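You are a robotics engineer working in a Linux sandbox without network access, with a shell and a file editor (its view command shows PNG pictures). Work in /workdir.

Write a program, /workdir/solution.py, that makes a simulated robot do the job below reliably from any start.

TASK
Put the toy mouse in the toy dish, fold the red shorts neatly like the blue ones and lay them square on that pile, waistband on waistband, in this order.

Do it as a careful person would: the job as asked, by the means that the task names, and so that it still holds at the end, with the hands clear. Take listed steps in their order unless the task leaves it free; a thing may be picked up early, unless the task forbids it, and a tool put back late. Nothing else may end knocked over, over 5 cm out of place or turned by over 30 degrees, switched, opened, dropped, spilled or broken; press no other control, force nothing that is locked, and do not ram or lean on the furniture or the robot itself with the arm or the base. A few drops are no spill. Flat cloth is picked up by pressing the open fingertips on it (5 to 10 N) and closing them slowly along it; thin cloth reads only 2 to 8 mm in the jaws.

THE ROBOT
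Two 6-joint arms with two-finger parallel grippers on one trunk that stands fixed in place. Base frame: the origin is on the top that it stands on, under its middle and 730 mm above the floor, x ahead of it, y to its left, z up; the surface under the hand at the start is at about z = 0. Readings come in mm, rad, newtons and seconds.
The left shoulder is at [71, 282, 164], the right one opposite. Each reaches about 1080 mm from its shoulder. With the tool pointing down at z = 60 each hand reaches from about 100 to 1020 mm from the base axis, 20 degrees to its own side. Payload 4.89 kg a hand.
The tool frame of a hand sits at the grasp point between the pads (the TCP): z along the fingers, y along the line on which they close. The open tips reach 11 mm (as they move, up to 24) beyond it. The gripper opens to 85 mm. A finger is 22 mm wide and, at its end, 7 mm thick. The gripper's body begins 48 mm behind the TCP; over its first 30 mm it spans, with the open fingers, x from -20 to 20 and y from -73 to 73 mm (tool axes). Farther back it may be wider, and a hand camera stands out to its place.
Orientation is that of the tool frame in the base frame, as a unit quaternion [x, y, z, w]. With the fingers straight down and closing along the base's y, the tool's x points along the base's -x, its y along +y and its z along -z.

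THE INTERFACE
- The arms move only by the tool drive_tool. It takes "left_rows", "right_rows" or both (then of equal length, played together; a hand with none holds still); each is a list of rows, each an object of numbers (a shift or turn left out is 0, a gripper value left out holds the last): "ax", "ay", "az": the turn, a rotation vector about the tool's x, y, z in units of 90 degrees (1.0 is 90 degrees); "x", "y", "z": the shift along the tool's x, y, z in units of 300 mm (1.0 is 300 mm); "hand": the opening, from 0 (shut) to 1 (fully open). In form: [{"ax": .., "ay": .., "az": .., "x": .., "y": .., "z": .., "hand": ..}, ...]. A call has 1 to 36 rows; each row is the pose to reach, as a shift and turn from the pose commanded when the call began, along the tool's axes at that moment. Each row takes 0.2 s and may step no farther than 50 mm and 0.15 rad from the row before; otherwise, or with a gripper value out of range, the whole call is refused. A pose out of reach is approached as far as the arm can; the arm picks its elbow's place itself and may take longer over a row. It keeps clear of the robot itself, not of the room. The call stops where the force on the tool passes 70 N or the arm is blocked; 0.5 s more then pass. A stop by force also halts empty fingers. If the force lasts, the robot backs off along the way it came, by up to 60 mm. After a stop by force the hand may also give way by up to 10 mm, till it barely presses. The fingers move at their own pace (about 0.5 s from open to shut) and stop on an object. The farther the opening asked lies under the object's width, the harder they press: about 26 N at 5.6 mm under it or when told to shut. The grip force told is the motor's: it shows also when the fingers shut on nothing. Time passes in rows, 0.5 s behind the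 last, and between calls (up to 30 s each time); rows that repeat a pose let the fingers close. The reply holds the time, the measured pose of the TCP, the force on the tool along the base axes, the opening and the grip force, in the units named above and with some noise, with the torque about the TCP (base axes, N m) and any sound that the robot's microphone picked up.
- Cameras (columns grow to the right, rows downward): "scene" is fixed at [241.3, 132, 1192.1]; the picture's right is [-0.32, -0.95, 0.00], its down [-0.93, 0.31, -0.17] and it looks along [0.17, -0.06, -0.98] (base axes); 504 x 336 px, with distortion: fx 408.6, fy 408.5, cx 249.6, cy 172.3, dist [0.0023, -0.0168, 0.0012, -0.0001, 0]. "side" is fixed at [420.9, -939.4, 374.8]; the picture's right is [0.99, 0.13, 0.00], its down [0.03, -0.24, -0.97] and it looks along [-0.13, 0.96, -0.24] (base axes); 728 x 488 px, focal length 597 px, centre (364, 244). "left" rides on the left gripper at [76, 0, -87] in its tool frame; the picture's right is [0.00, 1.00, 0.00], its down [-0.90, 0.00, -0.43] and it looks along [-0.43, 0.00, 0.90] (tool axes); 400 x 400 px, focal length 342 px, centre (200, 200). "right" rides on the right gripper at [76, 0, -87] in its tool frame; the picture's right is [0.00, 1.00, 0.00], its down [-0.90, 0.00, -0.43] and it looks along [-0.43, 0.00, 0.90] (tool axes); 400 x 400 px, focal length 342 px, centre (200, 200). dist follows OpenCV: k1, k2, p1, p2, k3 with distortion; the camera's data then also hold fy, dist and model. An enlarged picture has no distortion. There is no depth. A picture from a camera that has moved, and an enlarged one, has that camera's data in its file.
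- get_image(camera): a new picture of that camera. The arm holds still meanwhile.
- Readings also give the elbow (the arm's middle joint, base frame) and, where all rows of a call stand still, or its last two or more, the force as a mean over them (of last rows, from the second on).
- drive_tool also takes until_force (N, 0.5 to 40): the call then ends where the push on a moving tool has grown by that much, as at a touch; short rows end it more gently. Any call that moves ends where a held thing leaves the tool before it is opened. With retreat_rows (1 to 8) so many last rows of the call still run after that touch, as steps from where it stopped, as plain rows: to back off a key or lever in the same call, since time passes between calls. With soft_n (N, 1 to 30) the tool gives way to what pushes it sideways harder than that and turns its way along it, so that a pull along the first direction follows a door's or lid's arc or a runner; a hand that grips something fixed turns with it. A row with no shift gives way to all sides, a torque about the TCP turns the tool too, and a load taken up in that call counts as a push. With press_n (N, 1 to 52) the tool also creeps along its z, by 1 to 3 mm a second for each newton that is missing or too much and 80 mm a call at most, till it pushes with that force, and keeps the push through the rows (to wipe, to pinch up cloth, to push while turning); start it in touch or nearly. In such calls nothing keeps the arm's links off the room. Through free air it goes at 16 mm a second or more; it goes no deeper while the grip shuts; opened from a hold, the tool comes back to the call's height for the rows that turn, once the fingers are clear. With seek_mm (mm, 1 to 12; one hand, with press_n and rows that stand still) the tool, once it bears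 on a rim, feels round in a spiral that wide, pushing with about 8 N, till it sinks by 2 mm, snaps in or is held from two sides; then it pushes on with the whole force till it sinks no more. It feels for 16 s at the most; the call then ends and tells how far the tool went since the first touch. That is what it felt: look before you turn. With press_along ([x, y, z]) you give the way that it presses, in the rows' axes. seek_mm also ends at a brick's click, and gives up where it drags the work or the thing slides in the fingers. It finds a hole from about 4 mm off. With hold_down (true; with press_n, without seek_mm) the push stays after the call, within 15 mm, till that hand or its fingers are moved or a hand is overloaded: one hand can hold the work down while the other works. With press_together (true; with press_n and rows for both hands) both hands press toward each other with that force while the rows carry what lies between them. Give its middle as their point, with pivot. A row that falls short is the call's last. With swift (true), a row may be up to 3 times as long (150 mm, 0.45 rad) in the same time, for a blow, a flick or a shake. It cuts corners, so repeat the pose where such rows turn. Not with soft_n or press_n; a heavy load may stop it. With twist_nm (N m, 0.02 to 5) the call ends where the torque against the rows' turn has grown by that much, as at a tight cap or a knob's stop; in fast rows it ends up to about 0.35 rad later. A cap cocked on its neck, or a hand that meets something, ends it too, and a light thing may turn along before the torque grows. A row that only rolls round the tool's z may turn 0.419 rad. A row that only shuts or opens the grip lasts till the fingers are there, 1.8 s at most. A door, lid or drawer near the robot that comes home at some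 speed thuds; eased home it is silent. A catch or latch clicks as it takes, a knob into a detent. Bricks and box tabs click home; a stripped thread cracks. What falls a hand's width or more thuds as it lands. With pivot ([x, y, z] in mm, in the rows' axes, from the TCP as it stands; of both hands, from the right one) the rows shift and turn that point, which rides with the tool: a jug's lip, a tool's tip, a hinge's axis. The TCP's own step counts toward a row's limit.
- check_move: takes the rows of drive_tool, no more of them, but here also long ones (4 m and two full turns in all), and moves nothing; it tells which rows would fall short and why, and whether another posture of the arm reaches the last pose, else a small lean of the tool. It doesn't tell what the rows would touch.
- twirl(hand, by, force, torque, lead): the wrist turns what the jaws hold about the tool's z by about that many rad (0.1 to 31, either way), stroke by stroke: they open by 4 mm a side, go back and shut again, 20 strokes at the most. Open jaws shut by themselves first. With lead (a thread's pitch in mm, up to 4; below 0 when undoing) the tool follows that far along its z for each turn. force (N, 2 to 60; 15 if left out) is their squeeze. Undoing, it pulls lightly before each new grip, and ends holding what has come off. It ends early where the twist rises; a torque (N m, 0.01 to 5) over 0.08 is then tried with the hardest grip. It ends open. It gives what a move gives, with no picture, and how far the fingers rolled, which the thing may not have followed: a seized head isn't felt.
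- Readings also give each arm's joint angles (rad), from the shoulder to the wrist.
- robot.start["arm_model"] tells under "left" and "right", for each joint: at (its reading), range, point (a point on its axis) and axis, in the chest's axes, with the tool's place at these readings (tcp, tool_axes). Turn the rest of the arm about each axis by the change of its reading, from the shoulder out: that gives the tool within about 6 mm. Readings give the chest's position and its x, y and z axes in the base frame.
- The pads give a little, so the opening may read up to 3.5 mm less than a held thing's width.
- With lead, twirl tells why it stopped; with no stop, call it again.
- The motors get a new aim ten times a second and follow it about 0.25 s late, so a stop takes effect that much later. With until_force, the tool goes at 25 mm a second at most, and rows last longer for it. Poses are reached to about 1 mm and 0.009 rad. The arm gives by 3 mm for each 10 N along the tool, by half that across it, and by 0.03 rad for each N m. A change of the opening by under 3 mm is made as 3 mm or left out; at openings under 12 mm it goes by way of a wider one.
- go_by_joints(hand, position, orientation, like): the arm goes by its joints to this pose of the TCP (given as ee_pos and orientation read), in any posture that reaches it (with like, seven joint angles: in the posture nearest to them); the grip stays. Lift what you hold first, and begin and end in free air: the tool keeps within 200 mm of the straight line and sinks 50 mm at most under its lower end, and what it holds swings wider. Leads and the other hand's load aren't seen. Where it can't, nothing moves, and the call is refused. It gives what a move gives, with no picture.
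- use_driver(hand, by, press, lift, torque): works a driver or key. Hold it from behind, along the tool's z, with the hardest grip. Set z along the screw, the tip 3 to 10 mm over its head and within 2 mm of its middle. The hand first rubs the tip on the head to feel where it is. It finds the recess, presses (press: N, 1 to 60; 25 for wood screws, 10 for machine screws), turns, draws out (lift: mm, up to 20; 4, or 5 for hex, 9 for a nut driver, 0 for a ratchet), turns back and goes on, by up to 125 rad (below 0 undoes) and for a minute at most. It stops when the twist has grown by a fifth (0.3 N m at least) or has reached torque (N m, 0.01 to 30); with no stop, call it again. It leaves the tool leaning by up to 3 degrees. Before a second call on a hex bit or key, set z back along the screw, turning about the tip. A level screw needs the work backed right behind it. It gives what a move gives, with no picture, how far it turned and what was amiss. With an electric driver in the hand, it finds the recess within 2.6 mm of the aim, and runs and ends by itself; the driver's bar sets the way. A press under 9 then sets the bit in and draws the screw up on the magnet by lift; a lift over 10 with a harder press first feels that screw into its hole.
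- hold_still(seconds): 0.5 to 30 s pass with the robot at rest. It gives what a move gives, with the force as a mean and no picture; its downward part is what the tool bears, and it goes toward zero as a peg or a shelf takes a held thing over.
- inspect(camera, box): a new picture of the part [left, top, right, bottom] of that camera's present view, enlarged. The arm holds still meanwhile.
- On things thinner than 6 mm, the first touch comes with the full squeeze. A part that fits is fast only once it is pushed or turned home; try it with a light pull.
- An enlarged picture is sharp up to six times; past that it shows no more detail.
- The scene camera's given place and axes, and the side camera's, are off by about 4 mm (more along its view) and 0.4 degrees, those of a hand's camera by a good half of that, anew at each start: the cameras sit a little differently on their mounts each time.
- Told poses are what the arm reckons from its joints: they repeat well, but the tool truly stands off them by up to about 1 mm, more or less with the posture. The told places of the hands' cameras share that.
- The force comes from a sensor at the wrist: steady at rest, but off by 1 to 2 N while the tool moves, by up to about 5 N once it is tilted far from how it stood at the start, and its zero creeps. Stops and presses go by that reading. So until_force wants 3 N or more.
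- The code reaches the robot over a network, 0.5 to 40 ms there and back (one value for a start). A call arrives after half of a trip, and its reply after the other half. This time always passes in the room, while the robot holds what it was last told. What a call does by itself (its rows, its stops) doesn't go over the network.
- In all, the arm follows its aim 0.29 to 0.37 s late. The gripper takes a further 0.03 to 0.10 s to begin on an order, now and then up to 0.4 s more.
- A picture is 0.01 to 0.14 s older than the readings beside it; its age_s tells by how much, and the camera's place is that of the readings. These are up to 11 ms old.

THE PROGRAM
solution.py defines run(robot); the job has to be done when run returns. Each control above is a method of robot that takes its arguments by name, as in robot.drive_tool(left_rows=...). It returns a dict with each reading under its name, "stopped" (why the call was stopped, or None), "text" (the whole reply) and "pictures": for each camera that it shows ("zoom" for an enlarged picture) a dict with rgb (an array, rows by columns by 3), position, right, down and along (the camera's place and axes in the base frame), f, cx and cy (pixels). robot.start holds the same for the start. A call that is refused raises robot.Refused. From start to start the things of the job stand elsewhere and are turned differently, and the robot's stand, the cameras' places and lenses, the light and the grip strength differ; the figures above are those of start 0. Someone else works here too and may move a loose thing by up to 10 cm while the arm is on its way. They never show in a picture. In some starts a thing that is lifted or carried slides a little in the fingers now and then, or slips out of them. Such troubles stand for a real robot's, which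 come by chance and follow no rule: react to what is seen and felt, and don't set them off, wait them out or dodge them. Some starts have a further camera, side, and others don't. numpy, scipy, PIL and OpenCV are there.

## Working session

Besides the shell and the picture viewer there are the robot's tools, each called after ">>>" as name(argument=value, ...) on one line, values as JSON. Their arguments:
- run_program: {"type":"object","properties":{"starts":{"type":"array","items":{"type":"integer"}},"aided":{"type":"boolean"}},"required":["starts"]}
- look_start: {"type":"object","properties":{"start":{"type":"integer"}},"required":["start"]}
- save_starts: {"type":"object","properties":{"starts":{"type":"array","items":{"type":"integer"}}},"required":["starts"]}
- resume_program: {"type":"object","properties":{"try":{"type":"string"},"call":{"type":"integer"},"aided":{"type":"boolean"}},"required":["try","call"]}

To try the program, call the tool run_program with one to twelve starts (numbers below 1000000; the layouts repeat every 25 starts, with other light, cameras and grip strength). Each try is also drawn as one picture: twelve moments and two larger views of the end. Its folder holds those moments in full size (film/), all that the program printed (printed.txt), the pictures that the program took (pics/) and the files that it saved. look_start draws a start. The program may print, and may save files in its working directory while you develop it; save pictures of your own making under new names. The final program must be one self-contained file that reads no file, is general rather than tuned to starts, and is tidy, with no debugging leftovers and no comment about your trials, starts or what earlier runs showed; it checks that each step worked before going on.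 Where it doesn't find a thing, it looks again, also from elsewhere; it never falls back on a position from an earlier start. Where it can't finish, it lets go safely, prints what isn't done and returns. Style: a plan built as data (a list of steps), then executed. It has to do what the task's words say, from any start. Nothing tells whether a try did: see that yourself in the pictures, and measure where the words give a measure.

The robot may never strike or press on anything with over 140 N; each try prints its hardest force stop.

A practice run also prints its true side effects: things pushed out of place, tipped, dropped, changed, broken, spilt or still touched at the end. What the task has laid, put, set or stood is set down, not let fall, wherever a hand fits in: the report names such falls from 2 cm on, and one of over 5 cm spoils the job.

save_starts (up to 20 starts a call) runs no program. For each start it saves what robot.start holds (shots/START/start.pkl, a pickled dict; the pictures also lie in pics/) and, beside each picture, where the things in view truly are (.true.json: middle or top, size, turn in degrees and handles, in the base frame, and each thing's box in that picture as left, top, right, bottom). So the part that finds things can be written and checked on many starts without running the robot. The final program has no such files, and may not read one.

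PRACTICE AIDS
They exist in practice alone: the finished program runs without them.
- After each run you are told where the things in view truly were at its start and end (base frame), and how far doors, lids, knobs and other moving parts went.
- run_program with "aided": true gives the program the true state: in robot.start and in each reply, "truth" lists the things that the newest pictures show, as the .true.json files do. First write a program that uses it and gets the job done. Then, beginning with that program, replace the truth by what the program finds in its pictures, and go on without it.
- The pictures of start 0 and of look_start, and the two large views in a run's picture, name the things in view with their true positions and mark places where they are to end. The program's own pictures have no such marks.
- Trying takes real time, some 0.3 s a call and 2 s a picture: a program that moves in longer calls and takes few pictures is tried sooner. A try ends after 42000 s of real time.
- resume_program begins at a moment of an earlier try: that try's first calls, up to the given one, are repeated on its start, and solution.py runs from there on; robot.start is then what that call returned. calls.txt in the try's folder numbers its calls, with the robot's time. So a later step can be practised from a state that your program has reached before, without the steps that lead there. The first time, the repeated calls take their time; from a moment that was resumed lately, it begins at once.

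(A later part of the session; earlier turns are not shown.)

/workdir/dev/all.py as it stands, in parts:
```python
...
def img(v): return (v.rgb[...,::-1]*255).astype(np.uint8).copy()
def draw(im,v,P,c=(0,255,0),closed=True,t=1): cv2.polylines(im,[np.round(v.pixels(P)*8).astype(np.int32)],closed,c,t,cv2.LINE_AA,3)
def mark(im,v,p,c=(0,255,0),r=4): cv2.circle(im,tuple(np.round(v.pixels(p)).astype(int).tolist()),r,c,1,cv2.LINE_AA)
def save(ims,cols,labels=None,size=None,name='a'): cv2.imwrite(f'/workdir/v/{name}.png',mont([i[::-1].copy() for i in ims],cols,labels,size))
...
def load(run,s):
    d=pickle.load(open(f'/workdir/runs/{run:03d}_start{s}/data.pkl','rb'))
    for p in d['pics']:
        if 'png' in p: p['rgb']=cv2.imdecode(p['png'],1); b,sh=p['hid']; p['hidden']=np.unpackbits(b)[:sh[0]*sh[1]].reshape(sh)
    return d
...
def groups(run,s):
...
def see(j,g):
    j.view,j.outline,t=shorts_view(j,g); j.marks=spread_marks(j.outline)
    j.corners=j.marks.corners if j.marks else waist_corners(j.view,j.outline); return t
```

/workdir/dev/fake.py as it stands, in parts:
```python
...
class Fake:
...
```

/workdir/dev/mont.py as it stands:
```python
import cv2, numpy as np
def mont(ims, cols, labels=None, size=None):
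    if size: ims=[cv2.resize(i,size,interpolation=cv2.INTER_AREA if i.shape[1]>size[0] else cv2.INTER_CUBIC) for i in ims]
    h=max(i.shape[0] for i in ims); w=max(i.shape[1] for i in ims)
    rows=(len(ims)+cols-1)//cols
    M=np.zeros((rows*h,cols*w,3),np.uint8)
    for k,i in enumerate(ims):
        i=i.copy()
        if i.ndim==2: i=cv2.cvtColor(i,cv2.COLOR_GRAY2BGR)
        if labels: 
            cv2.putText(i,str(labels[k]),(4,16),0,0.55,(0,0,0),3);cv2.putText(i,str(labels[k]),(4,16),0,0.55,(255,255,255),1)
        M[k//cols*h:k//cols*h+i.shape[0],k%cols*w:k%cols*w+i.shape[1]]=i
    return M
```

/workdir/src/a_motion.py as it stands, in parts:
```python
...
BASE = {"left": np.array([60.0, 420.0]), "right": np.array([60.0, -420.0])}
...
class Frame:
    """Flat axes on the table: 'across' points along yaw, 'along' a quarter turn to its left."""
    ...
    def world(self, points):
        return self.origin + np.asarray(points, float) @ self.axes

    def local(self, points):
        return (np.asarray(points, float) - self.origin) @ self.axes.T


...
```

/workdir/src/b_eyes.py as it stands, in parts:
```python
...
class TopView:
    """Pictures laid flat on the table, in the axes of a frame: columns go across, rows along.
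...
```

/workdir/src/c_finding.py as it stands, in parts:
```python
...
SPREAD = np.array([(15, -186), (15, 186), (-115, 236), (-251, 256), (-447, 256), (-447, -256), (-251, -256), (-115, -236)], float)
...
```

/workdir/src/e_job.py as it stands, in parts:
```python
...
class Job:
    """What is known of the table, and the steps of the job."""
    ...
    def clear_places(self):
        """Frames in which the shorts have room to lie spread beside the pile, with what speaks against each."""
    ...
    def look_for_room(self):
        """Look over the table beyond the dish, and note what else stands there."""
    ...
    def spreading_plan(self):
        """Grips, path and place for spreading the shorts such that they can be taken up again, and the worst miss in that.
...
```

```bash
cd /workdir; python3 dev/vw.py 47 all 4; grep -A16 "STEP draw_legs" runs/047_start21/log.txt | grep -v ^red | cut -c1-130 | head -40
```

```text
STEP draw_legs_up
119 t257.6(796) travel<take<draw  | l [457, 843, 139, -87, 0, -8] F[0.3 0.4 0.4] o58.3 | r [434, -636, 356, 45, 0, 0] F[0.3 0.7 0.
120 t258.9(797) approach<take<draw  | l [457, 843, 35, -88, 0, -10] F[0.5 0.9 0. ] o58.3 | r [434, -636, 356, 45, 0, 0] F[0.4 0.7 
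121 t258.9(797) picture<wrapped<glance  | l [457, 843, 35, -88, 0, -10] F[0.5 0.9 0. ] o58.3 | r [434, -636, 356, 45, 0, 0] F[0.4 
122 t260.0(801) pinch<pinched<take  | l [457, 843, 32, -88, 0, -10] F[0.1 0.8 5.6] o58.3 | r [434, -636, 356, 45, 0, 0] F[0.3 0.5 
123 t261.8(812) pinch<pinched<take  | l [457, 828, 34, -88, 0, -10] F[-0.1  4.2  4.7] o15.5 | r [434, -636, 356, 45, 0, 0] F[0.5 0
124 t263.3(824) pinch<pinched<take  | l [457, 818, 56, -88, 0, -10] F[0.2 0.5 0. ] o2.5 | r [434, -636, 356, 45, 0, 0] F[0.5 0.7 0
125 t264.9(837) carry<carried<draw  | l [455, 987, 41, -88, 1, -6] F[ 0.1 -1.7  1.5] o1.4 | r [434, -636, 356, 45, 0, 0] F[0.5 1. 
RELEASE ['left'] [1.4, 32.4] span 1623
126 t266.0(844) grip<release<release  | l [455, 986, 41, -88, 1, -5] F[0.3 0.7 0.1] o31.7 | r [434, -636, 356, 45, 0, 0] F[0.5 1.1
127 t267.3(848) release<release<draw  | l [453, 1007, 111, -88, 0, -5] F[ 0.1  0.4 -0.1] o31.7 | r [434, -636, 356, 45, 0, 0] F[0.
128 t271.1(851) travel<look<seek  | l [438, 633, 566, -90, 26, 0] F[ 0.3 -0.5 -0.2] o85.3 | r [434, -636, 356, 45, 0, 0] F[0.2 1.3
129 t271.9(851) grip<look<seek  | l [438, 634, 566, -90, 26, 0] F[ 0.2 -0.4 -0.2] o85.3 | r [434, -636, 356, 45, 0, 0] F[0.4 1.6 0
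130 t271.9(852) picture<wrapped<look  | l [438, 634, 566, -90, 26, 0] F[ 0.2 -0.4 -0.2] o85.3 | r [434, -636, 356, 45, 0, 0] F[0.4
131 t274.6(853) travel<look<seek  | l [438, 783, 565, -90, 26, 0] F[-0.4 -0.8 -0.3] o85.3 | r [434, -636, 356, 45, 0, 0] F[0.2 1.6
--
STEP draw_legs_up
140 t286.0(862) travel<take<draw  | l [466, 984, 139, -87, 0, -9] F[-0.3  0.9  0.7] o58.3 | r [434, -636, 356, 45, 0, 0] F[0.3 1.1
141 t287.3(864) approach<take<draw  | l [467, 983, 34, -87, 1, -10] F[0.2 0.9 0.4] o58.3 | r [434, -636, 356, 45, 0, 0] F[0.4 1.2 
142 t287.3(865) picture<wrapped<glance  | l [467, 983, 34, -87, 1, -10] F[0.2 0.9 0.4] o58.3 | r [434, -636, 356, 45, 0, 0] F[0.4 
143 t288.4(873) pinch<pinched<take  | l [467, 982, 32, -87, 1, -10] F[0.4 0.7 5.1] o58.3 | r [434, -636, 356, 45, 0, 0] F[0.2 1.  
144 t290.2(889) pinch<pinched<take  | l [467, 969, 36, -87, 1, -10] F[-0.4  4.7  8.3] o16.9 | r [434, -636, 356, 45, 0, 0] F[0.3 0
145 t291.7(901) pinch<pinched<take  | l [468, 958, 56, -88, 1, -10] F[ 0.   0.  -0.3] o2.9 | r [434, -636, 356, 45, 0, 0] F[0.4 1.
146 t292.8(909) carry<carried<draw  | l [463, 988, 39, -88, 0, -7] F[-0.1 -1.8  0.1] o2.9 | r [434, -636, 356, 45, 0, 0] F[1.  1.2
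RELEASE ['left'] [2.9, 32.4] span 1627
147 t293.8(916) grip<release<release  | l [463, 988, 39, -88, 0, -7] F[-0.2  0.2  0.1] o32.0 | r [434, -636, 356, 45, 0, 0] F[0.8 
148 t295.1(918) release<release<draw  | l [463, 1009, 110, -88, 0, -6] F[0.3 0.5 0. ] o32.0 | r [434, -636, 356, 45, 0, 0] F[0.9 1
149 t297.6(920) travel<look<seek  | l [440, 780, 564, -90, 25, 0] F[ 0.  -1.2 -0.1] o85.3 | r [434, -636, 356, 45, 0, 0] F[0.5 1.6
150 t298.5(921) grip<look<seek  | l [440, 780, 564, -90, 25, 0] F[-0.1 -1.1  0. ] o85.3 | r [434, -636, 356, 45, 0, 0] F[0.5 1.8 0
151 t298.5(921) picture<wrapped<look  | l [440, 780, 564, -90, 25, 0] F[-0.1 -1.1  0. ] o85.3 | r [434, -636, 356, 45, 0, 0] F[0.5
152 t301.3(923) travel<look<judge  | l [356, 557, 505, -90, 25, 0] F[-0.3 -0.6  0. ] o85.3 | r [434, -636, 356, 45, 0, 0] F[0.1 1.
```

View /workdir/v/a.png

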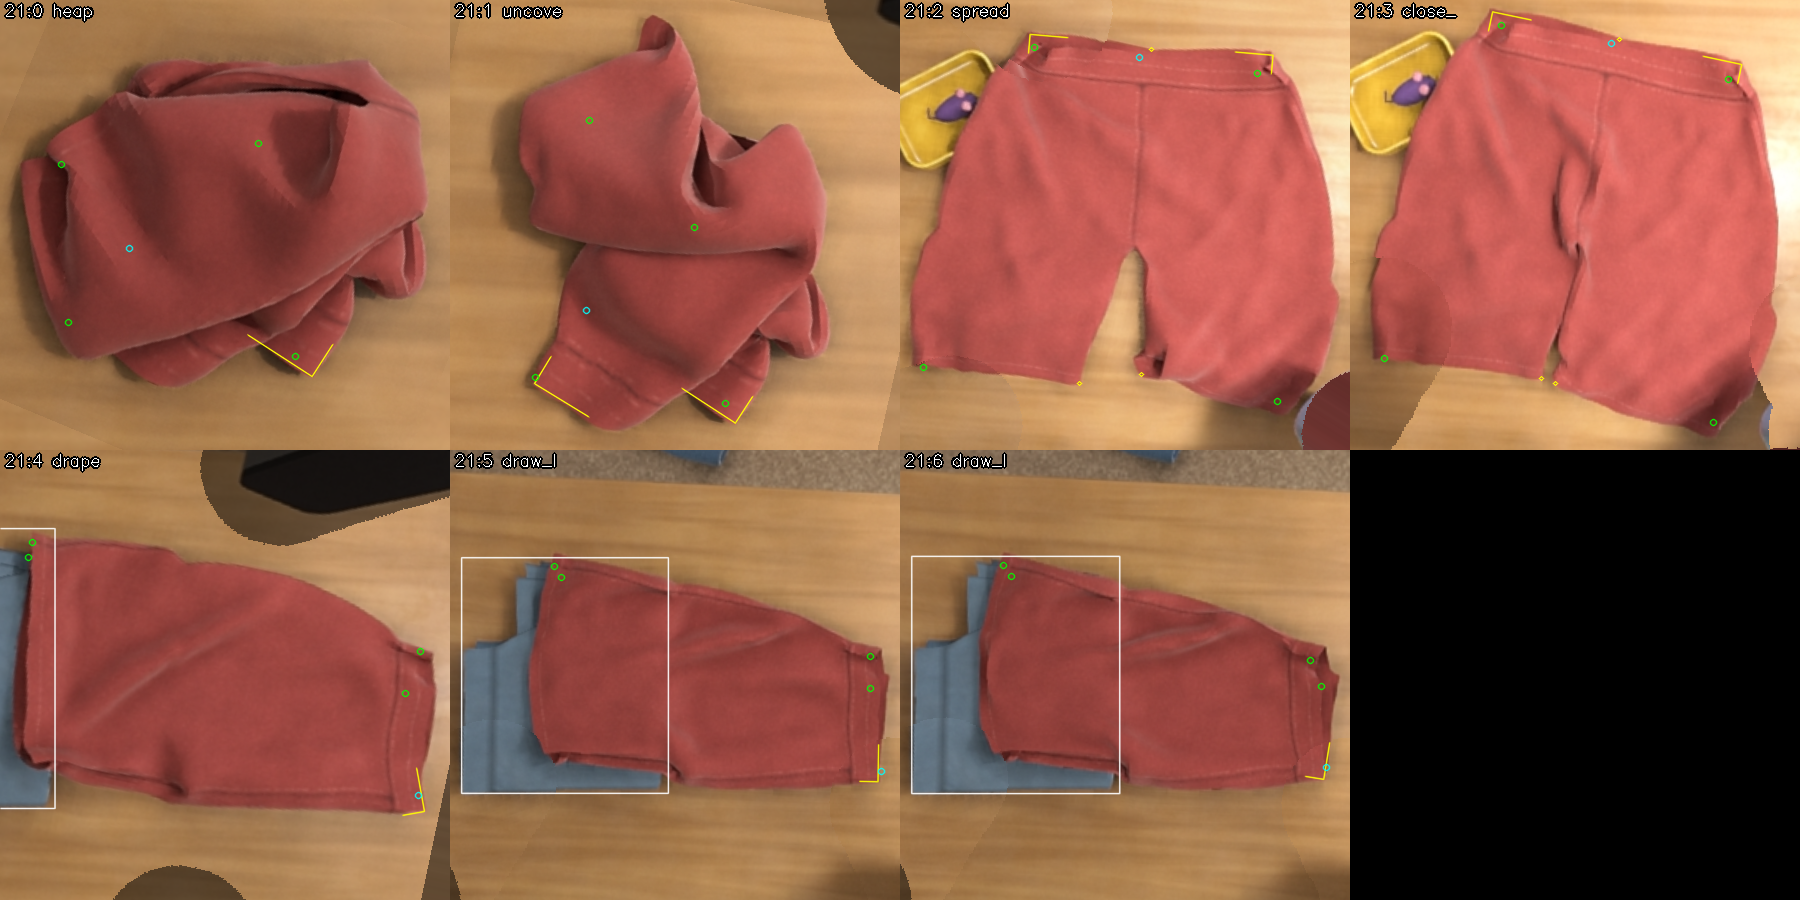

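```bash
cd /workdir; cat > dev/s21d.py <<'E'
exec(open('/workdir/dev/all.py').read())
run=int(sys.argv[1]); s=int(sys.argv[2])
d=load(run,s); j=Job(Fake(21)); P=j.pile=Frame(*d['pile']); j.dish=d['dish']; j.table=d['table']
p=[p for p in d['pics'] if 'look_for_room' in p['by']][0]; j.eyes.look=lambda *a:p; j.look_for_room()
k,G=groups(run,s); see(k,G[1][1]); j.corners=k.corners
v=TopView([p],Frame(P.world((30,-950)),P.yaw-90),480,0.0,1.1); im=img(v); im[~v.seen]//=3
draw(im,v,j.table); draw(im,v,j.dish,(0,255,255))
for q in j.clutter: mark(im,v,q,(0,0,255),2)
for b in (BASE['left'],BASE['right'],(0,0)): mark(im,v,np.array(b,float),(0,0,255),40)
for c,F in j.clear_places()[:8]: print('%.0f'%c,P.local(F.origin),round(F.yaw-P.yaw))
g,path,F,m=j.spreading_plan(); print('chosen',P.local(F.origin),F.yaw-P.yaw,m); draw(im,v,F.world(SPREAD),(255,0,0))
see(k,G[2][1]); draw(im,v,k.outline,(255,255,255))
save([im],1)
E
python3 dev/s21d.py 47 21
```

```text
206 [  140. -1040.] -30
220 [  160. -1020.] -20
256 [  120. -1020.] -20
263 [  320. -1000.] -10
268 [  220. -1040.] -30
272 [ 300. -960.] 0
285 [  120. -1060.] -40
286 [  260. -1020.] -20
chosen [  140. -1040.] -30.0 8.672353751428233
```

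View /workdir/v/a.png

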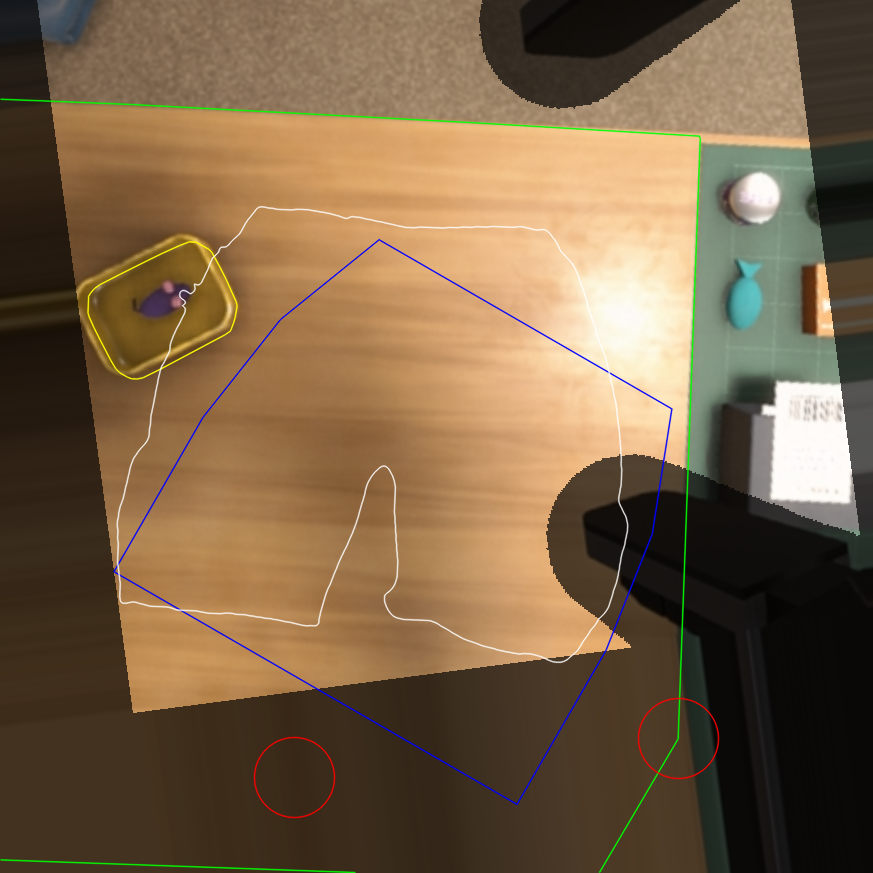

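```bash
cd /workdir && wc -l src/*.py && cat src/a_motion.py src/b_eyes.py
```

```text
  376 src/a_motion.py
  167 src/b_eyes.py
  202 src/c_finding.py
  229 src/d_handling.py
  577 src/e_job.py
 1551 total
"""Put the toy mouse in its dish, then fold the red shorts onto the pile of blue ones.

The shorts are spread by their waistband, lifted by their centre line so that they hang leg on
leg, drawn across the pile until the legs lie on it, and the waist is then turned over onto them.
"""
import contextlib
import itertools
from typing import Callable, NamedTuple

import cv2
import numpy as np
from scipy.ndimage import gaussian_filter1d, minimum_filter1d
from scipy.optimize import minimize
from scipy.spatial import cKDTree
from scipy.spatial.transform import Rotation


class Trouble(Exception):
    """A step did not work out."""


# ---------------------------------------------------------------------------- geometry
# A hand's pose is [x, y, z, yaw, lean_x, lean_y] in mm and degrees: the place of the shut
# fingertips, the line on which the fingers close, and how they lean out of the vertical.

HANDS = ("left", "right")
OTHER = {"left": "right", "right": "left"}
BASE = {"left": np.array([60.0, 420.0]), "right": np.array([60.0, -420.0])}
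UP = np.array([0.0, 0.0, 1.0])
TIP = 24.0      # the shut fingertips beyond the tool's point
FREE = np.nan   # a lean that is left to the planner


def heading(degrees):
    a = np.radians(degrees)
    return np.stack([np.cos(a), np.sin(a)], -1)


def bearing(v):
    v = np.asarray(v, float)
    return np.degrees(np.arctan2(v[..., 1], v[..., 0]))


def wrap(degrees):
    return (degrees + 180.0) % 360.0 - 180.0


def length(v):
    return np.linalg.norm(v, axis=-1)


def unit(v):
    v = np.asarray(v, float)
    return v / np.maximum(length(v), 1e-9)[..., None]


def dot(a, b):
    return (a * b).sum(-1)


class Frame:
    """Flat axes on the table: 'across' points along yaw, 'along' a quarter turn to its left."""

    def __init__(self, origin, yaw):
        self.origin, self.yaw = np.array(origin, float), float(yaw)
        self.axes = heading(np.array([yaw, yaw + 90.0]))

    def world(self, points):
        return self.origin + np.asarray(points, float) @ self.axes

    def local(self, points):
        return (np.asarray(points, float) - self.origin) @ self.axes.T


def pose(xy, z, yaw, lean=(FREE, FREE)):
    return np.array([xy[0], xy[1], z, yaw, lean[0], lean[1]], float)


def raised(p, by):
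    return p + np.array([0, 0, by, 0, 0, 0.0])


def loosened(p):
    return pose(p, p[2], p[3])


def tool_axes(poses):
    """Rotation matrices of an array of poses."""
    poses = np.atleast_2d(poses)
    c, s = heading(poses[:, 3]).T
    o = np.zeros(len(poses))
    upright = np.stack([np.stack([-s, c, o], 1), np.stack([c, s, o], 1), np.stack([o, o, o - 1], 1)], 2)
    lean = np.radians(np.stack([poses[:, 5], -poses[:, 4], o], 1))
    return Rotation.from_rotvec(lean).as_matrix() @ upright


def pose_of(tcp, axes):
    lean = unit(axes[:2, 2]) * np.degrees(np.arccos(np.clip(-axes[2, 2], -1, 1)))
    upright = Rotation.from_rotvec(np.radians([-lean[1], lean[0], 0.0]))
    tip = tcp + TIP * axes[:, 2]
    return pose(tip, tip[2], bearing(upright.apply(axes[:, 1])), lean)


def tip_shortfall(opening):
    """How far the open fingertips stand back from the shut ones."""
    return np.interp(opening, [0, 20, 40, 60, 75, 85], [0, 0.4, 2, 5.3, 9.3, 13])


# ---------------------------------------------------------------------------- reach and clearance

LINK_RADII = np.array([62, 60, 50, 58, 42, 42, 42, 42, 40, 12, 18, 18], float)
LINK_ROOM = np.array([46, 46, 66, 66, 66, 48, 44, 44, 38, 38, 38, 38], float)  # wished from the other arm
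CAMERA_POST = np.array([[[[0.0, 0.0, 0.0], [0.0, 0.0, 1100.0]]]])
MAX_MISS = 14.0   # mm by which a wished clearance may be missed
MAX_ROLL = 166.0  # range of the last joint
FULL_REACH = 1030.0  # from an arm's base, with the hand leaning out


def posture(hand, poses):
    """The arm's links as segments, its stretch, the wrist's distance from the base, and the last joint."""
    poses = np.atleast_2d(poses)
    axes = tool_axes(poses)
    x, y, z = axes[:, :, 0], axes[:, :, 1], axes[:, :, 2]
    tcp = poses[:, :3] - TIP * z
    side = 1.0 if hand == "left" else -1.0
    foot = np.broadcast_to(np.r_[BASE[hand], 0.0], tcp.shape)
    shoulder = foot + 164 * UP
    wrist3 = tcp - 242 * z
    radius = length((wrist3 - foot)[:, :2])
    swing = bearing(wrist3 - foot) + side * np.degrees(np.arcsin(134 / np.maximum(radius, 140)))
    ahead = np.c_[heading(swing), np.zeros(len(tcp))]
    inward = side * np.cross(ahead, UP)
    last_link = side * unit(np.cross(inward, z))
    wrist2 = wrist3 - 100 * last_link
    wrist1 = wrist2 - 127 * inward
    out, high = dot(wrist1 - shoulder, ahead), (wrist1 - shoulder)[:, 2]
    stretch = np.hypot(out, high)
    span = np.clip(stretch, 60, 816)
    pitch = np.arctan2(out, high) - np.arccos((425**2 + span**2 - 392**2) / (850 * span))
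    elbow = shoulder + 425 * (np.sin(pitch)[:, None] * ahead + np.cos(pitch)[:, None] * UP)
    links = [(foot, shoulder + 20 * UP), (shoulder, shoulder + 150 * inward),
             (shoulder + 138 * inward, elbow + 138 * inward), (elbow + 150 * inward, elbow - 5 * inward),
             (elbow + 7 * inward, wrist1), (wrist1 - 15 * inward, wrist2), (wrist2 - 15 * last_link, wrist3),
             (wrist3 - 15 * z, wrist3 + 120 * z), (wrist3 + 120 * z, tcp - 60 * z), (tcp - 60 * z, tcp + 15 * z),
             (tcp - 87 * z, tcp - 87 * z + 76 * x), (tcp - 50 * z - 55 * y, tcp - 50 * z + 55 * y)]
    roll = np.degrees(np.arctan2(dot(y, last_link), -dot(x, last_link)))
    return np.moveaxis(np.array(links), 2, 0), stretch, radius, roll


def segment_gaps(first, second):
    """Distances between all pairs out of two sets of segments, for each sample."""
    a, u = first[:, :, None, 0], (first[:, :, 1] - first[:, :, 0])[:, :, None]
    c, v = second[:, None, :, 0], (second[:, :, 1] - second[:, :, 0])[:, None]
    w = a - c
    uu, uv, vv, uw, vw = dot(u, u), dot(u, v), dot(v, v), dot(u, w), dot(v, w)
    s = np.clip((uv * vw - vv * uw) / (uu * vv - uv * uv + 1e-6), 0, 1)
    t = np.clip((uv * s + vw) / vv, 0, 1)
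    s = np.clip((uv * t - uw) / uu, 0, 1)
    return length(w + s[..., None] * u - t[..., None] * v)


def misses(poses):
    """By how many mm each wish for reach and clearance is missed; poses is (samples, hand, 6)."""
    missed, arms = [], []
    for i, hand in enumerate(HANDS):
        links, stretch, radius, _ = posture(hand, poses[:, i])
        own = segment_gaps(links[:, 5:], links[:, :3]) - LINK_RADII[5:, None] - LINK_RADII[:3]
        post = segment_gaps(links[:, 2:], CAMERA_POST)[:, :, 0] - LINK_RADII[2:]
        lowest = (links[..., 2].min(2) - LINK_RADII)[:, [5, 7, 8, 10, 11]].min(1)
        missed += [stretch - 795, 215 - radius, 50 - own.min((1, 2)), 50 - post.min(1),
                   np.minimum(poses[:, i, 2], 70) + 10 - lowest, 4 * (length(poses[:, i, 4:]) - 65)]
        arms.append(links)
    between = segment_gaps(*arms) - LINK_RADII[:, None] - LINK_RADII
    short = np.maximum(LINK_ROOM[:, None], LINK_ROOM) - between
    missed += [short[:, :5].max((1, 2)), short[:, 5:, :5].max((1, 2)), short[:, 5:, 5:].max((1, 2))]
    return np.maximum(np.stack(missed, 1), 0)


def subdivide(keys, shift, turn):
    """Key poses (keys, hand, 6) with poses put between them, and where the keys went."""
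    change = np.nan_to_num(np.diff(keys, axis=0))
    need = np.maximum(length(change[..., :3]) / shift, length(change[..., 3:]) / turn).max(1)
    marks = np.r_[0, np.cumsum(np.maximum(np.ceil(need - 1e-6), 1))].astype(int)
    parts = [np.linspace(a, b, n, endpoint=False) for a, b, n in zip(keys, keys[1:], np.diff(marks))]
    dense = np.concatenate(parts + [keys[-1:]])
    dense[marks] = keys
    return dense, marks


class Path:
    """Key poses of both hands, with the free leans made as small and smooth as reach and clearance allow.

    slants maps the (key, hand) of each pinch to the lean wanted there along the line on which the fingers close.
    Underway, the first poses are the present ones, and only what gets worse than in them counts as missed."""

    def __init__(self, keys, slants=None, underway=False):
        poses, self.marks = subdivide(np.array(keys, float), 80.0, 30.0)
        count = len(poses)
        free = np.isnan(poses[:, :, 4:])
        for i, k in itertools.product((0, 1), (4, 5)):
            known = np.flatnonzero(~free[:, i, k - 4])
            poses[:, i, k] = np.interp(np.arange(count), known, poses[known, i, k]) if len(known) else 0.0
        closing, slant = np.zeros((count, 2, 2)), np.zeros((count, 2))
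        for (key, hand), value in (slants or {}).items():
            at = self.marks[key], HANDS.index(hand)
            closing[at], slant[at] = heading(poses[at][3]), value
        upright = 0.02 + 0.6 * length(closing)[..., None]
        nudges = np.zeros((5, 1, 2, 6))
        for j in range(4):
            nudges[j + 1, 0, j // 2, 4 + j % 2] = 0.2

        def cost(values):
            lean = poses[:, :, 4:]
            lean[free] = values
            missed = (misses((poses + nudges).reshape(-1, 2, 6)) ** 2).sum(1).reshape(5, count)
            change, askew = np.diff(lean, axis=0), dot(lean, closing) - slant
            slope = ((missed[1:] - missed[0]) / 0.2).T.reshape(count, 2, 2)
            slope += 2 * upright * lean + 8 * askew[..., None] * closing
            slope[1:] += 0.5 * change
            slope[:-1] -= 0.5 * change
            total = missed[0].sum() + (upright * lean**2).sum() + 0.25 * (change**2).sum() + 4 * (askew**2).sum()
            return total, slope[free]

        values = poses[:, :, 4:][free]
        if len(values):
            values = minimize(cost, values, jac=True, method="L-BFGS-B", options={"maxfun": 70, "ftol": 1e-3}).x
        self.cost = cost(values)[0]
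        self.poses, self.keys = poses, poses[self.marks]
        missed = misses(poses)
        self.miss = np.where(missed > missed[0] + 6, missed, 0).max() if underway else missed.max()
        for i, hand in enumerate(HANDS):
            roll = np.unwrap(posture(hand, poses[:, i])[3], period=360)
            self.miss = max(self.miss, 3 * (np.abs(roll).max() - MAX_ROLL))
        self.cost += 10 * self.miss**2


def path_from(here, ways):
    """The path from the hands' poses through each one's way (a list of poses); a hand without one stays."""
    count = max(len(way) for way in ways.values())
    return Path(np.stack([[here[hand]] + list(ways.get(hand, [here[hand]] * count)) for hand in HANDS], 1), underway=True)


# ---------------------------------------------------------------------------- the arms

class Arms:
    """Drives the hands through poses and keeps the latest readings."""

    TRAVEL_HEIGHT = 190.0

    def __init__(self, robot):
        self.robot = robot
        self.readings = dict(robot.start)
        self.aim = {hand: self.measured(hand) for hand in HANDS}
        self.trail = []  # the poses that the hands went through since the last grip

    def note(self, reply):
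        self.readings.update(reply)
        return reply

    def begin_trail(self):
        self.trail = [np.array([self.aim[hand] for hand in HANDS])]

    def measured(self, hand):
        axes = Rotation.from_quat(self.readings[hand + "_orientation"]).as_matrix()
        return pose_of(np.array(self.readings[hand + "_ee_pos"], float), axes)

    def force(self, hand):
        return np.array(self.readings[hand + "_ft_force"], float)

    def opening(self, hand):
        return self.readings[hand + "_opening"]

    def squeezes(self, hand):
        return self.readings[hand + "_grasp_force"] > 6

    def astray(self, hand):
        now, aim = self.measured(hand), self.aim[hand]
        return length(now[:3] - aim[:3]) > 16 or np.abs(tool_axes(now) - tool_axes(aim)).max() > 0.12

    def resync(self, hand):
        now = self.measured(hand)
        now[3] = self.aim[hand][3] + wrap(now[3] - self.aim[hand][3])
        self.aim[hand] = now

    def play(self, rows, openings=None, **options):
        """Run through rows of poses (hand: poses), with openings (hand: mm, one or one a row)."""
        count = len(next(iter(rows.values())))
        feeling = "press_n" in options or "until_force" in options
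        for first in range(0, count, 36):
            call = {}
            for hand, poses in rows.items():
                part = np.asarray(poses)[first:first + 36]
                axes = tool_axes(self.aim[hand])[0]
                turned = axes.T @ tool_axes(part)
                shifts = (part[:, :3] - self.aim[hand][:3]) @ axes + TIP * (UP - turned[:, :, 2])
                turns = Rotation.from_matrix(turned).as_rotvec()
                call[hand + "_rows"] = [dict(zip(("x", "y", "z", "ax", "ay", "az"), map(float, values)))
                                        for values in np.c_[shifts / 300, turns / (np.pi / 2)]]
                if hand in (openings or {}):
                    for row, width in zip(call[hand + "_rows"], np.broadcast_to(openings[hand], count)[first:]):
                        row["hand"] = float(np.clip(width / 85, 0, 1))
            try:
                reply = self.note(self.robot.drive_tool(**call, **options))
            except self.robot.Refused as refusal:
                raise Trouble("a move was refused (%s)" % refusal) from refusal
            passed = np.stack([np.broadcast_to(rows.get(hand, self.aim[hand]), (count, 6)) for hand in HANDS], 1)[first:first + 36]
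            self.aim = dict(zip(HANDS, passed[-1].copy()))
            away = length(passed[..., :3] - [self.measured(hand)[:3] for hand in HANDS]).sum(1)
            self.trail += list(passed[:np.argmin(away) + 1])
            short = reply["stopped"] or any(self.astray(hand) for hand in rows)
            if feeling or short:
                for hand in rows:
                    self.resync(hand)
            if short and not feeling:
                raise Trouble("a move ended short (%s)" % (reply["stopped"] or "out of reach"))
            if reply["stopped"]:
                break
        return reply

    def follow(self, poses, openings=None, step=42.0, **options):
        """Run through poses (samples, hand, 6), the first being the present one, at so many mm a row."""
        poses = np.array(poses)
        poses[0] = [self.aim[hand] for hand in HANDS]
        swift = step > 45
        dense = subdivide(poses, step, 18.0 if swift else 7.0)[0][1:]
        rows = {hand: dense[:, i] for i, hand in enumerate(HANDS)
                if np.abs(dense[:, i] - self.aim[hand]).max() > 0.01 or hand in (openings or {})}
        if swift:
            options["swift"] = True
        return self.play(rows, openings, **options) if rows else None

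    def move(self, ways, openings=None, step=42.0, **options):
        path = path_from(self.aim, ways)
        if path.miss > MAX_MISS:
            raise Trouble("no clear way for the arms")
        return self.follow(path.poses, openings, step, **options)

    def grip(self, openings):
        return self.play({hand: [self.aim[hand]] for hand in openings}, openings)

    def sweep(self, hand, here, goal, bend):
        """A way to the goal that goes up, round the arm's base and down, and keeps the last joint in range."""
        goal = np.array(goal)
        ends = np.array([here[:2], goal[:2]]) - BASE[hand]
        swing = wrap(np.diff(bearing(ends))[0])
        turn = swing + posture(hand, here)[3][0] - posture(hand, np.nan_to_num(goal))[3][0]
        goal[3] = here[3] + turn + wrap(goal[3] - here[3] - turn)
        heights = np.maximum([here[2], goal[2]], self.TRAVEL_HEIGHT)
        way = []
        for s in np.linspace(0, 1, 7):
            radius = np.interp(s, [0, 1], length(ends)) + bend * np.sin(np.pi * s)
            way.append(pose(BASE[hand] + radius * heading(bearing(ends[0]) + s * swing),
                            np.interp(s, [0, 1], heights), here[3] + s * (goal[3] - here[3])))
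        return [raised(here, min(40.0, heights[0] - here[2]))] + way + [goal]

    def travel(self, goals, openings=None, step=85.0, bends=(0.0, -120.0, 120.0)):
        """Take the hands to their goals through free air: together if they can, else in turn or by way of their rests."""
        apart = [{hand: goals[hand]} for hand in goals]
        rests = [{hand: self.rest(hand)} for hand in HANDS]
        routes = [[goals], apart, apart[::-1], [rests[0], goals], [rests[1], goals], rests + apart, rests[::-1] + apart[::-1]]
        for route, bend in itertools.product(routes, bends):
            here, paths = dict(self.aim), []
            for leg in route:
                paths.append(path_from(here, {hand: self.sweep(hand, here[hand], goal, bend) for hand, goal in leg.items()}))
                here = dict(zip(HANDS, paths[-1].keys[-1]))
                if paths[-1].miss > MAX_MISS:
                    break
            else:
                return self.follow(np.concatenate([paths[0].poses] + [path.poses[1:] for path in paths[1:]]), openings, step)
        raise Trouble("no clear way for the arms")

    @staticmethod
    def rest(hand):
        """A pose out to the hand's own side, clear of the work."""
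        side = 1.0 if hand == "left" else -1.0
        return pose(BASE[hand] + 430 * heading(side * 30.0), 360.0, 90 + side * 45.0, (0.0, 0.0))


# ---------------------------------------------------------------------------- looking

CAMERA_AT = np.array([76.0, 0.0, -87.0])  # a hand's camera in its tool frame
CAMERA_AXES = np.array([[0.0, 1.0, 0.0], [-0.903, 0.0, -0.43], [-0.43, 0.0, 0.903]])  # right, down, along


def project(picture, points):
    """Pixel positions of points in a picture, and their depths."""
    d = np.asarray(points, float) - picture["position"]
    depth = np.maximum(d @ np.asarray(picture["along"]), 1.0)
    x, y = d @ np.asarray(picture["right"]) / depth, d @ np.asarray(picture["down"]) / depth
    if picture.get("dist") is not None:
        k1, k2, p1, p2, k3 = picture["dist"]
        r = np.minimum(x * x + y * y, 1.5)
        bulge = 1 + k1 * r + k2 * r**2 + k3 * r**3
        x, y = x * bulge + 2 * p1 * x * y + p2 * (r + 2 * x * x), y * bulge + p1 * (r + 2 * y * y) + 2 * p2 * x * y
    fy = picture.get("fy") or picture["f"]
    return np.stack([picture["cx"] + picture["f"] * x, picture["cy"] + fy * y], -1) - 0.5, depth


def viewpoints(hand, target, height):
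    """Poses from which the hand's camera looks at the target, and how far each is from straight above it."""
    outward = unit(target - BASE[hand])
    poses, offsets = [], []
    for shift, drop, turn in itertools.product((0, -90, 90, -180, -300, -420), (0, 70), range(0, 360, 20)):
        eye = np.r_[target + shift * outward, height - drop]
        along = unit(np.r_[target, 0.0] - eye)
        right = unit(np.cross(np.r_[heading(turn), 0.0], along))
        axes = np.stack([right, np.cross(along, right), along], 1) @ CAMERA_AXES
        poses.append(pose_of(eye - axes @ CAMERA_AT, axes))
        offsets.append(abs(shift) + drop)
    return np.array(poses), np.array(offsets)


class Eyes:
    """Takes pictures, and marks in each what the arms hide."""

    def __init__(self, arms):
        self.arms = arms

    def picture(self, camera):
        picture = dict(self.arms.note(self.arms.robot.get_image(camera=camera))["pictures"][camera])
        return dict(picture, camera=camera, hidden=self.hidden(picture, camera))

    def enlarged(self, picture, target, half):
        """A sharper picture of the table round the target, from where the given one was just taken."""
        corners = [(*(target + half * np.array(d)), 0.0) for d in ((1, 0), (0, 1), (-1, 0), (0, -1))]
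        pixels = project(picture, corners)[0]
        centre, size = pixels.mean(0), length(pixels - pixels.mean(0)).max()
        box = np.clip([centre - size, centre + size], 0, picture["hidden"].shape[::-1]).astype(int).ravel().tolist()
        zoom = dict(self.arms.note(self.arms.robot.inspect(camera=picture["camera"], box=box))["pictures"]["zoom"])
        return dict(zoom, camera=picture["camera"], hidden=self.hidden(zoom, picture["camera"]))

    def hidden(self, picture, camera):
        mask = np.zeros(picture["rgb"].shape[:2], np.uint8)
        for hand in HANDS:
            now = self.arms.measured(hand)
            parts = list(zip(posture(hand, now)[0][0], LINK_RADII + 8))
            if hand == camera:
                _, y, z = tool_axes(now)[0].T
                gap = self.arms.opening(hand) / 2
                parts = parts[:5] + [(now[:3] + np.array([s * (gap + 6) * y - 14 * z, s * (gap + 12) * y - 64 * z]), 16)
                                     for s in (-1, 1)]
            for (a, b), radius in parts:
                pixels, depths = project(picture, np.linspace(a, b, int(length(b - a) / radius * 3) + 2))
                for (u, v), depth in zip(pixels, depths):
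                    if depth > 40 and max(abs(u), abs(v)) < 5000:
                        cv2.circle(mask, (int(u), int(v)), int(picture["f"] * radius / depth), 1, -1)
        return mask

    def look(self, target, height, hands=HANDS, opening=85.0):
        """A picture of the target from above, by whichever hand gets the better view; the other one rests."""
        arms, choices = self.arms, []
        for hand in hands:
            poses, offsets = viewpoints(hand, np.asarray(target, float), height)
            both = np.stack([poses if h == hand else np.tile(arms.rest(h), (len(poses), 1)) for h in HANDS], 1)
            roll = posture(hand, poses)[3]
            cost = (offsets + 0.25 * np.abs(roll - posture(hand, arms.aim[hand])[3])
                    + 0.1 * length(poses[:, :3] - arms.aim[hand][:3])
                    + 50 * misses(both).max(1) + 50 * np.maximum(np.abs(roll) - 150, 0))
            choices += [(cost[k], hand, poses[k]) for k in np.argsort(cost)[:3]]
        for _, hand, goal in sorted(choices, key=lambda choice: choice[0]):
            try:
                arms.travel({hand: goal, OTHER[hand]: arms.rest(OTHER[hand])}, {hand: opening})
            except Trouble:
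                continue
            arms.grip({hand: opening})
            return self.picture(hand)
        raise Trouble("no view of the table at %s" % np.round(target))


class TopView:
    """Pictures laid flat on the table, in the axes of a frame: columns go across, rows along.

    Later pictures fill in what earlier ones do not show; height is a number or a function of the place."""

    def __init__(self, pictures, frame, half, height, grain=1.5):
        self.frame, self.grain = frame, grain
        ticks = np.arange(-half, half, grain)
        self.low = ticks[0]
        self.ground = frame.world(np.stack(np.meshgrid(ticks, ticks), -1))
        shape = self.ground.shape[:2]
        points = np.dstack([self.ground, height(self.ground) if callable(height) else np.full(shape, height)])
        self.rgb, self.seen = np.zeros(shape + (3,), np.float32), np.zeros(shape, bool)
        for picture in pictures:
            pixels = project(picture, points)[0].astype(np.float32)
            shown = cv2.remap(1 - picture["hidden"], pixels, None, cv2.INTER_NEAREST) > 0
            colours = cv2.remap(picture["rgb"], pixels, None, cv2.INTER_LINEAR, borderMode=cv2.BORDER_REPLICATE)
            self.rgb[~self.seen] = colours[~self.seen] / 255
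            self.seen |= shown
        hue, self.saturation, self.value = cv2.split(cv2.cvtColor(cv2.GaussianBlur(self.rgb, (0, 0), 0.7), cv2.COLOR_RGB2HSV))
        self.hue = (hue + 45) % 360 - 45

    def world(self, pixels):
        return self.frame.world(self.low + np.asarray(pixels, float) * self.grain)

    def pixels(self, points):
        return (self.frame.local(points) - self.low) / self.grain

    def filled(self, polygon):
        mask = np.zeros(self.seen.shape, np.uint8)
        return cv2.fillPoly(mask, [np.round(self.pixels(polygon) * 8).astype(np.int32)], 1, shift=3) > 0

    def coloured(self, hues, saturation):
        return self.seen & (self.hue > hues[0]) & (self.hue < hues[1]) & (self.saturation > saturation) & (self.value > 0.06)

    def red(self):
        return self.coloured((-22, 15), 0.27)

    def blue(self):
        return self.coloured((165, 240), 0.1)

    def purple(self):
        return self.coloured((246, 305), 0.2)

    def foreign(self):
        """What is neither wood, glare, the shorts nor the dish."""
        return self.seen & (self.value < 0.85) & ~self.coloured((-22, 70), 0.12)

    def warmth(self):
        """How far blue falls short of green: more on the wood than on the floor."""
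        _, green, blue = cv2.split(cv2.GaussianBlur(self.rgb, (0, 0), 1.0))
        return (green - blue) / (green + 0.02)

    def yellow(self):
        red, green, blue = cv2.split(np.log(cv2.GaussianBlur(self.rgb, (0, 0), 0.8) + 0.02))
        yellowness, wood = 2 * green - red - blue, self.coloured((20, 40), 0.35)
        return self.coloured((32, 70), 0.25) & (yellowness > 0.2 + (np.median(yellowness[wood]) if wood.any() else 0.1))

    def patches(self, mask, least, bridge=3.0):
        """The outlines (world points) of the mask's patches of at least so many mm2, the largest first."""
        size = 2 * int(bridge / self.grain / 2) + 1
        mask = cv2.morphologyEx(mask.astype(np.uint8), cv2.MORPH_CLOSE, np.ones((size, size), np.uint8))
        mask = cv2.morphologyEx(mask, cv2.MORPH_OPEN, np.ones((2, 2), np.uint8), anchor=(0, 0))
        contours = cv2.findContours(mask, cv2.RETR_EXTERNAL, cv2.CHAIN_APPROX_NONE)[0]
        contours = sorted(contours, key=cv2.contourArea, reverse=True)
        return [self.world(c[::-1, 0]) for c in contours if cv2.contourArea(c) * self.grain**2 >= least]

    def cut_off(self, outline):
        """The points at which the outline only ends because nothing more is seen."""
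        unseen = cv2.dilate(np.pad(~self.seen, 1, constant_values=True).astype(np.uint8), np.ones((7, 7), np.uint8))[1:-1, 1:-1]
        return outline[self.sample(unseen, outline[None])[0] > 0]

    def sample(self, layer, points):
        return cv2.remap(layer, self.pixels(points).astype(np.float32), None, cv2.INTER_LINEAR)
```

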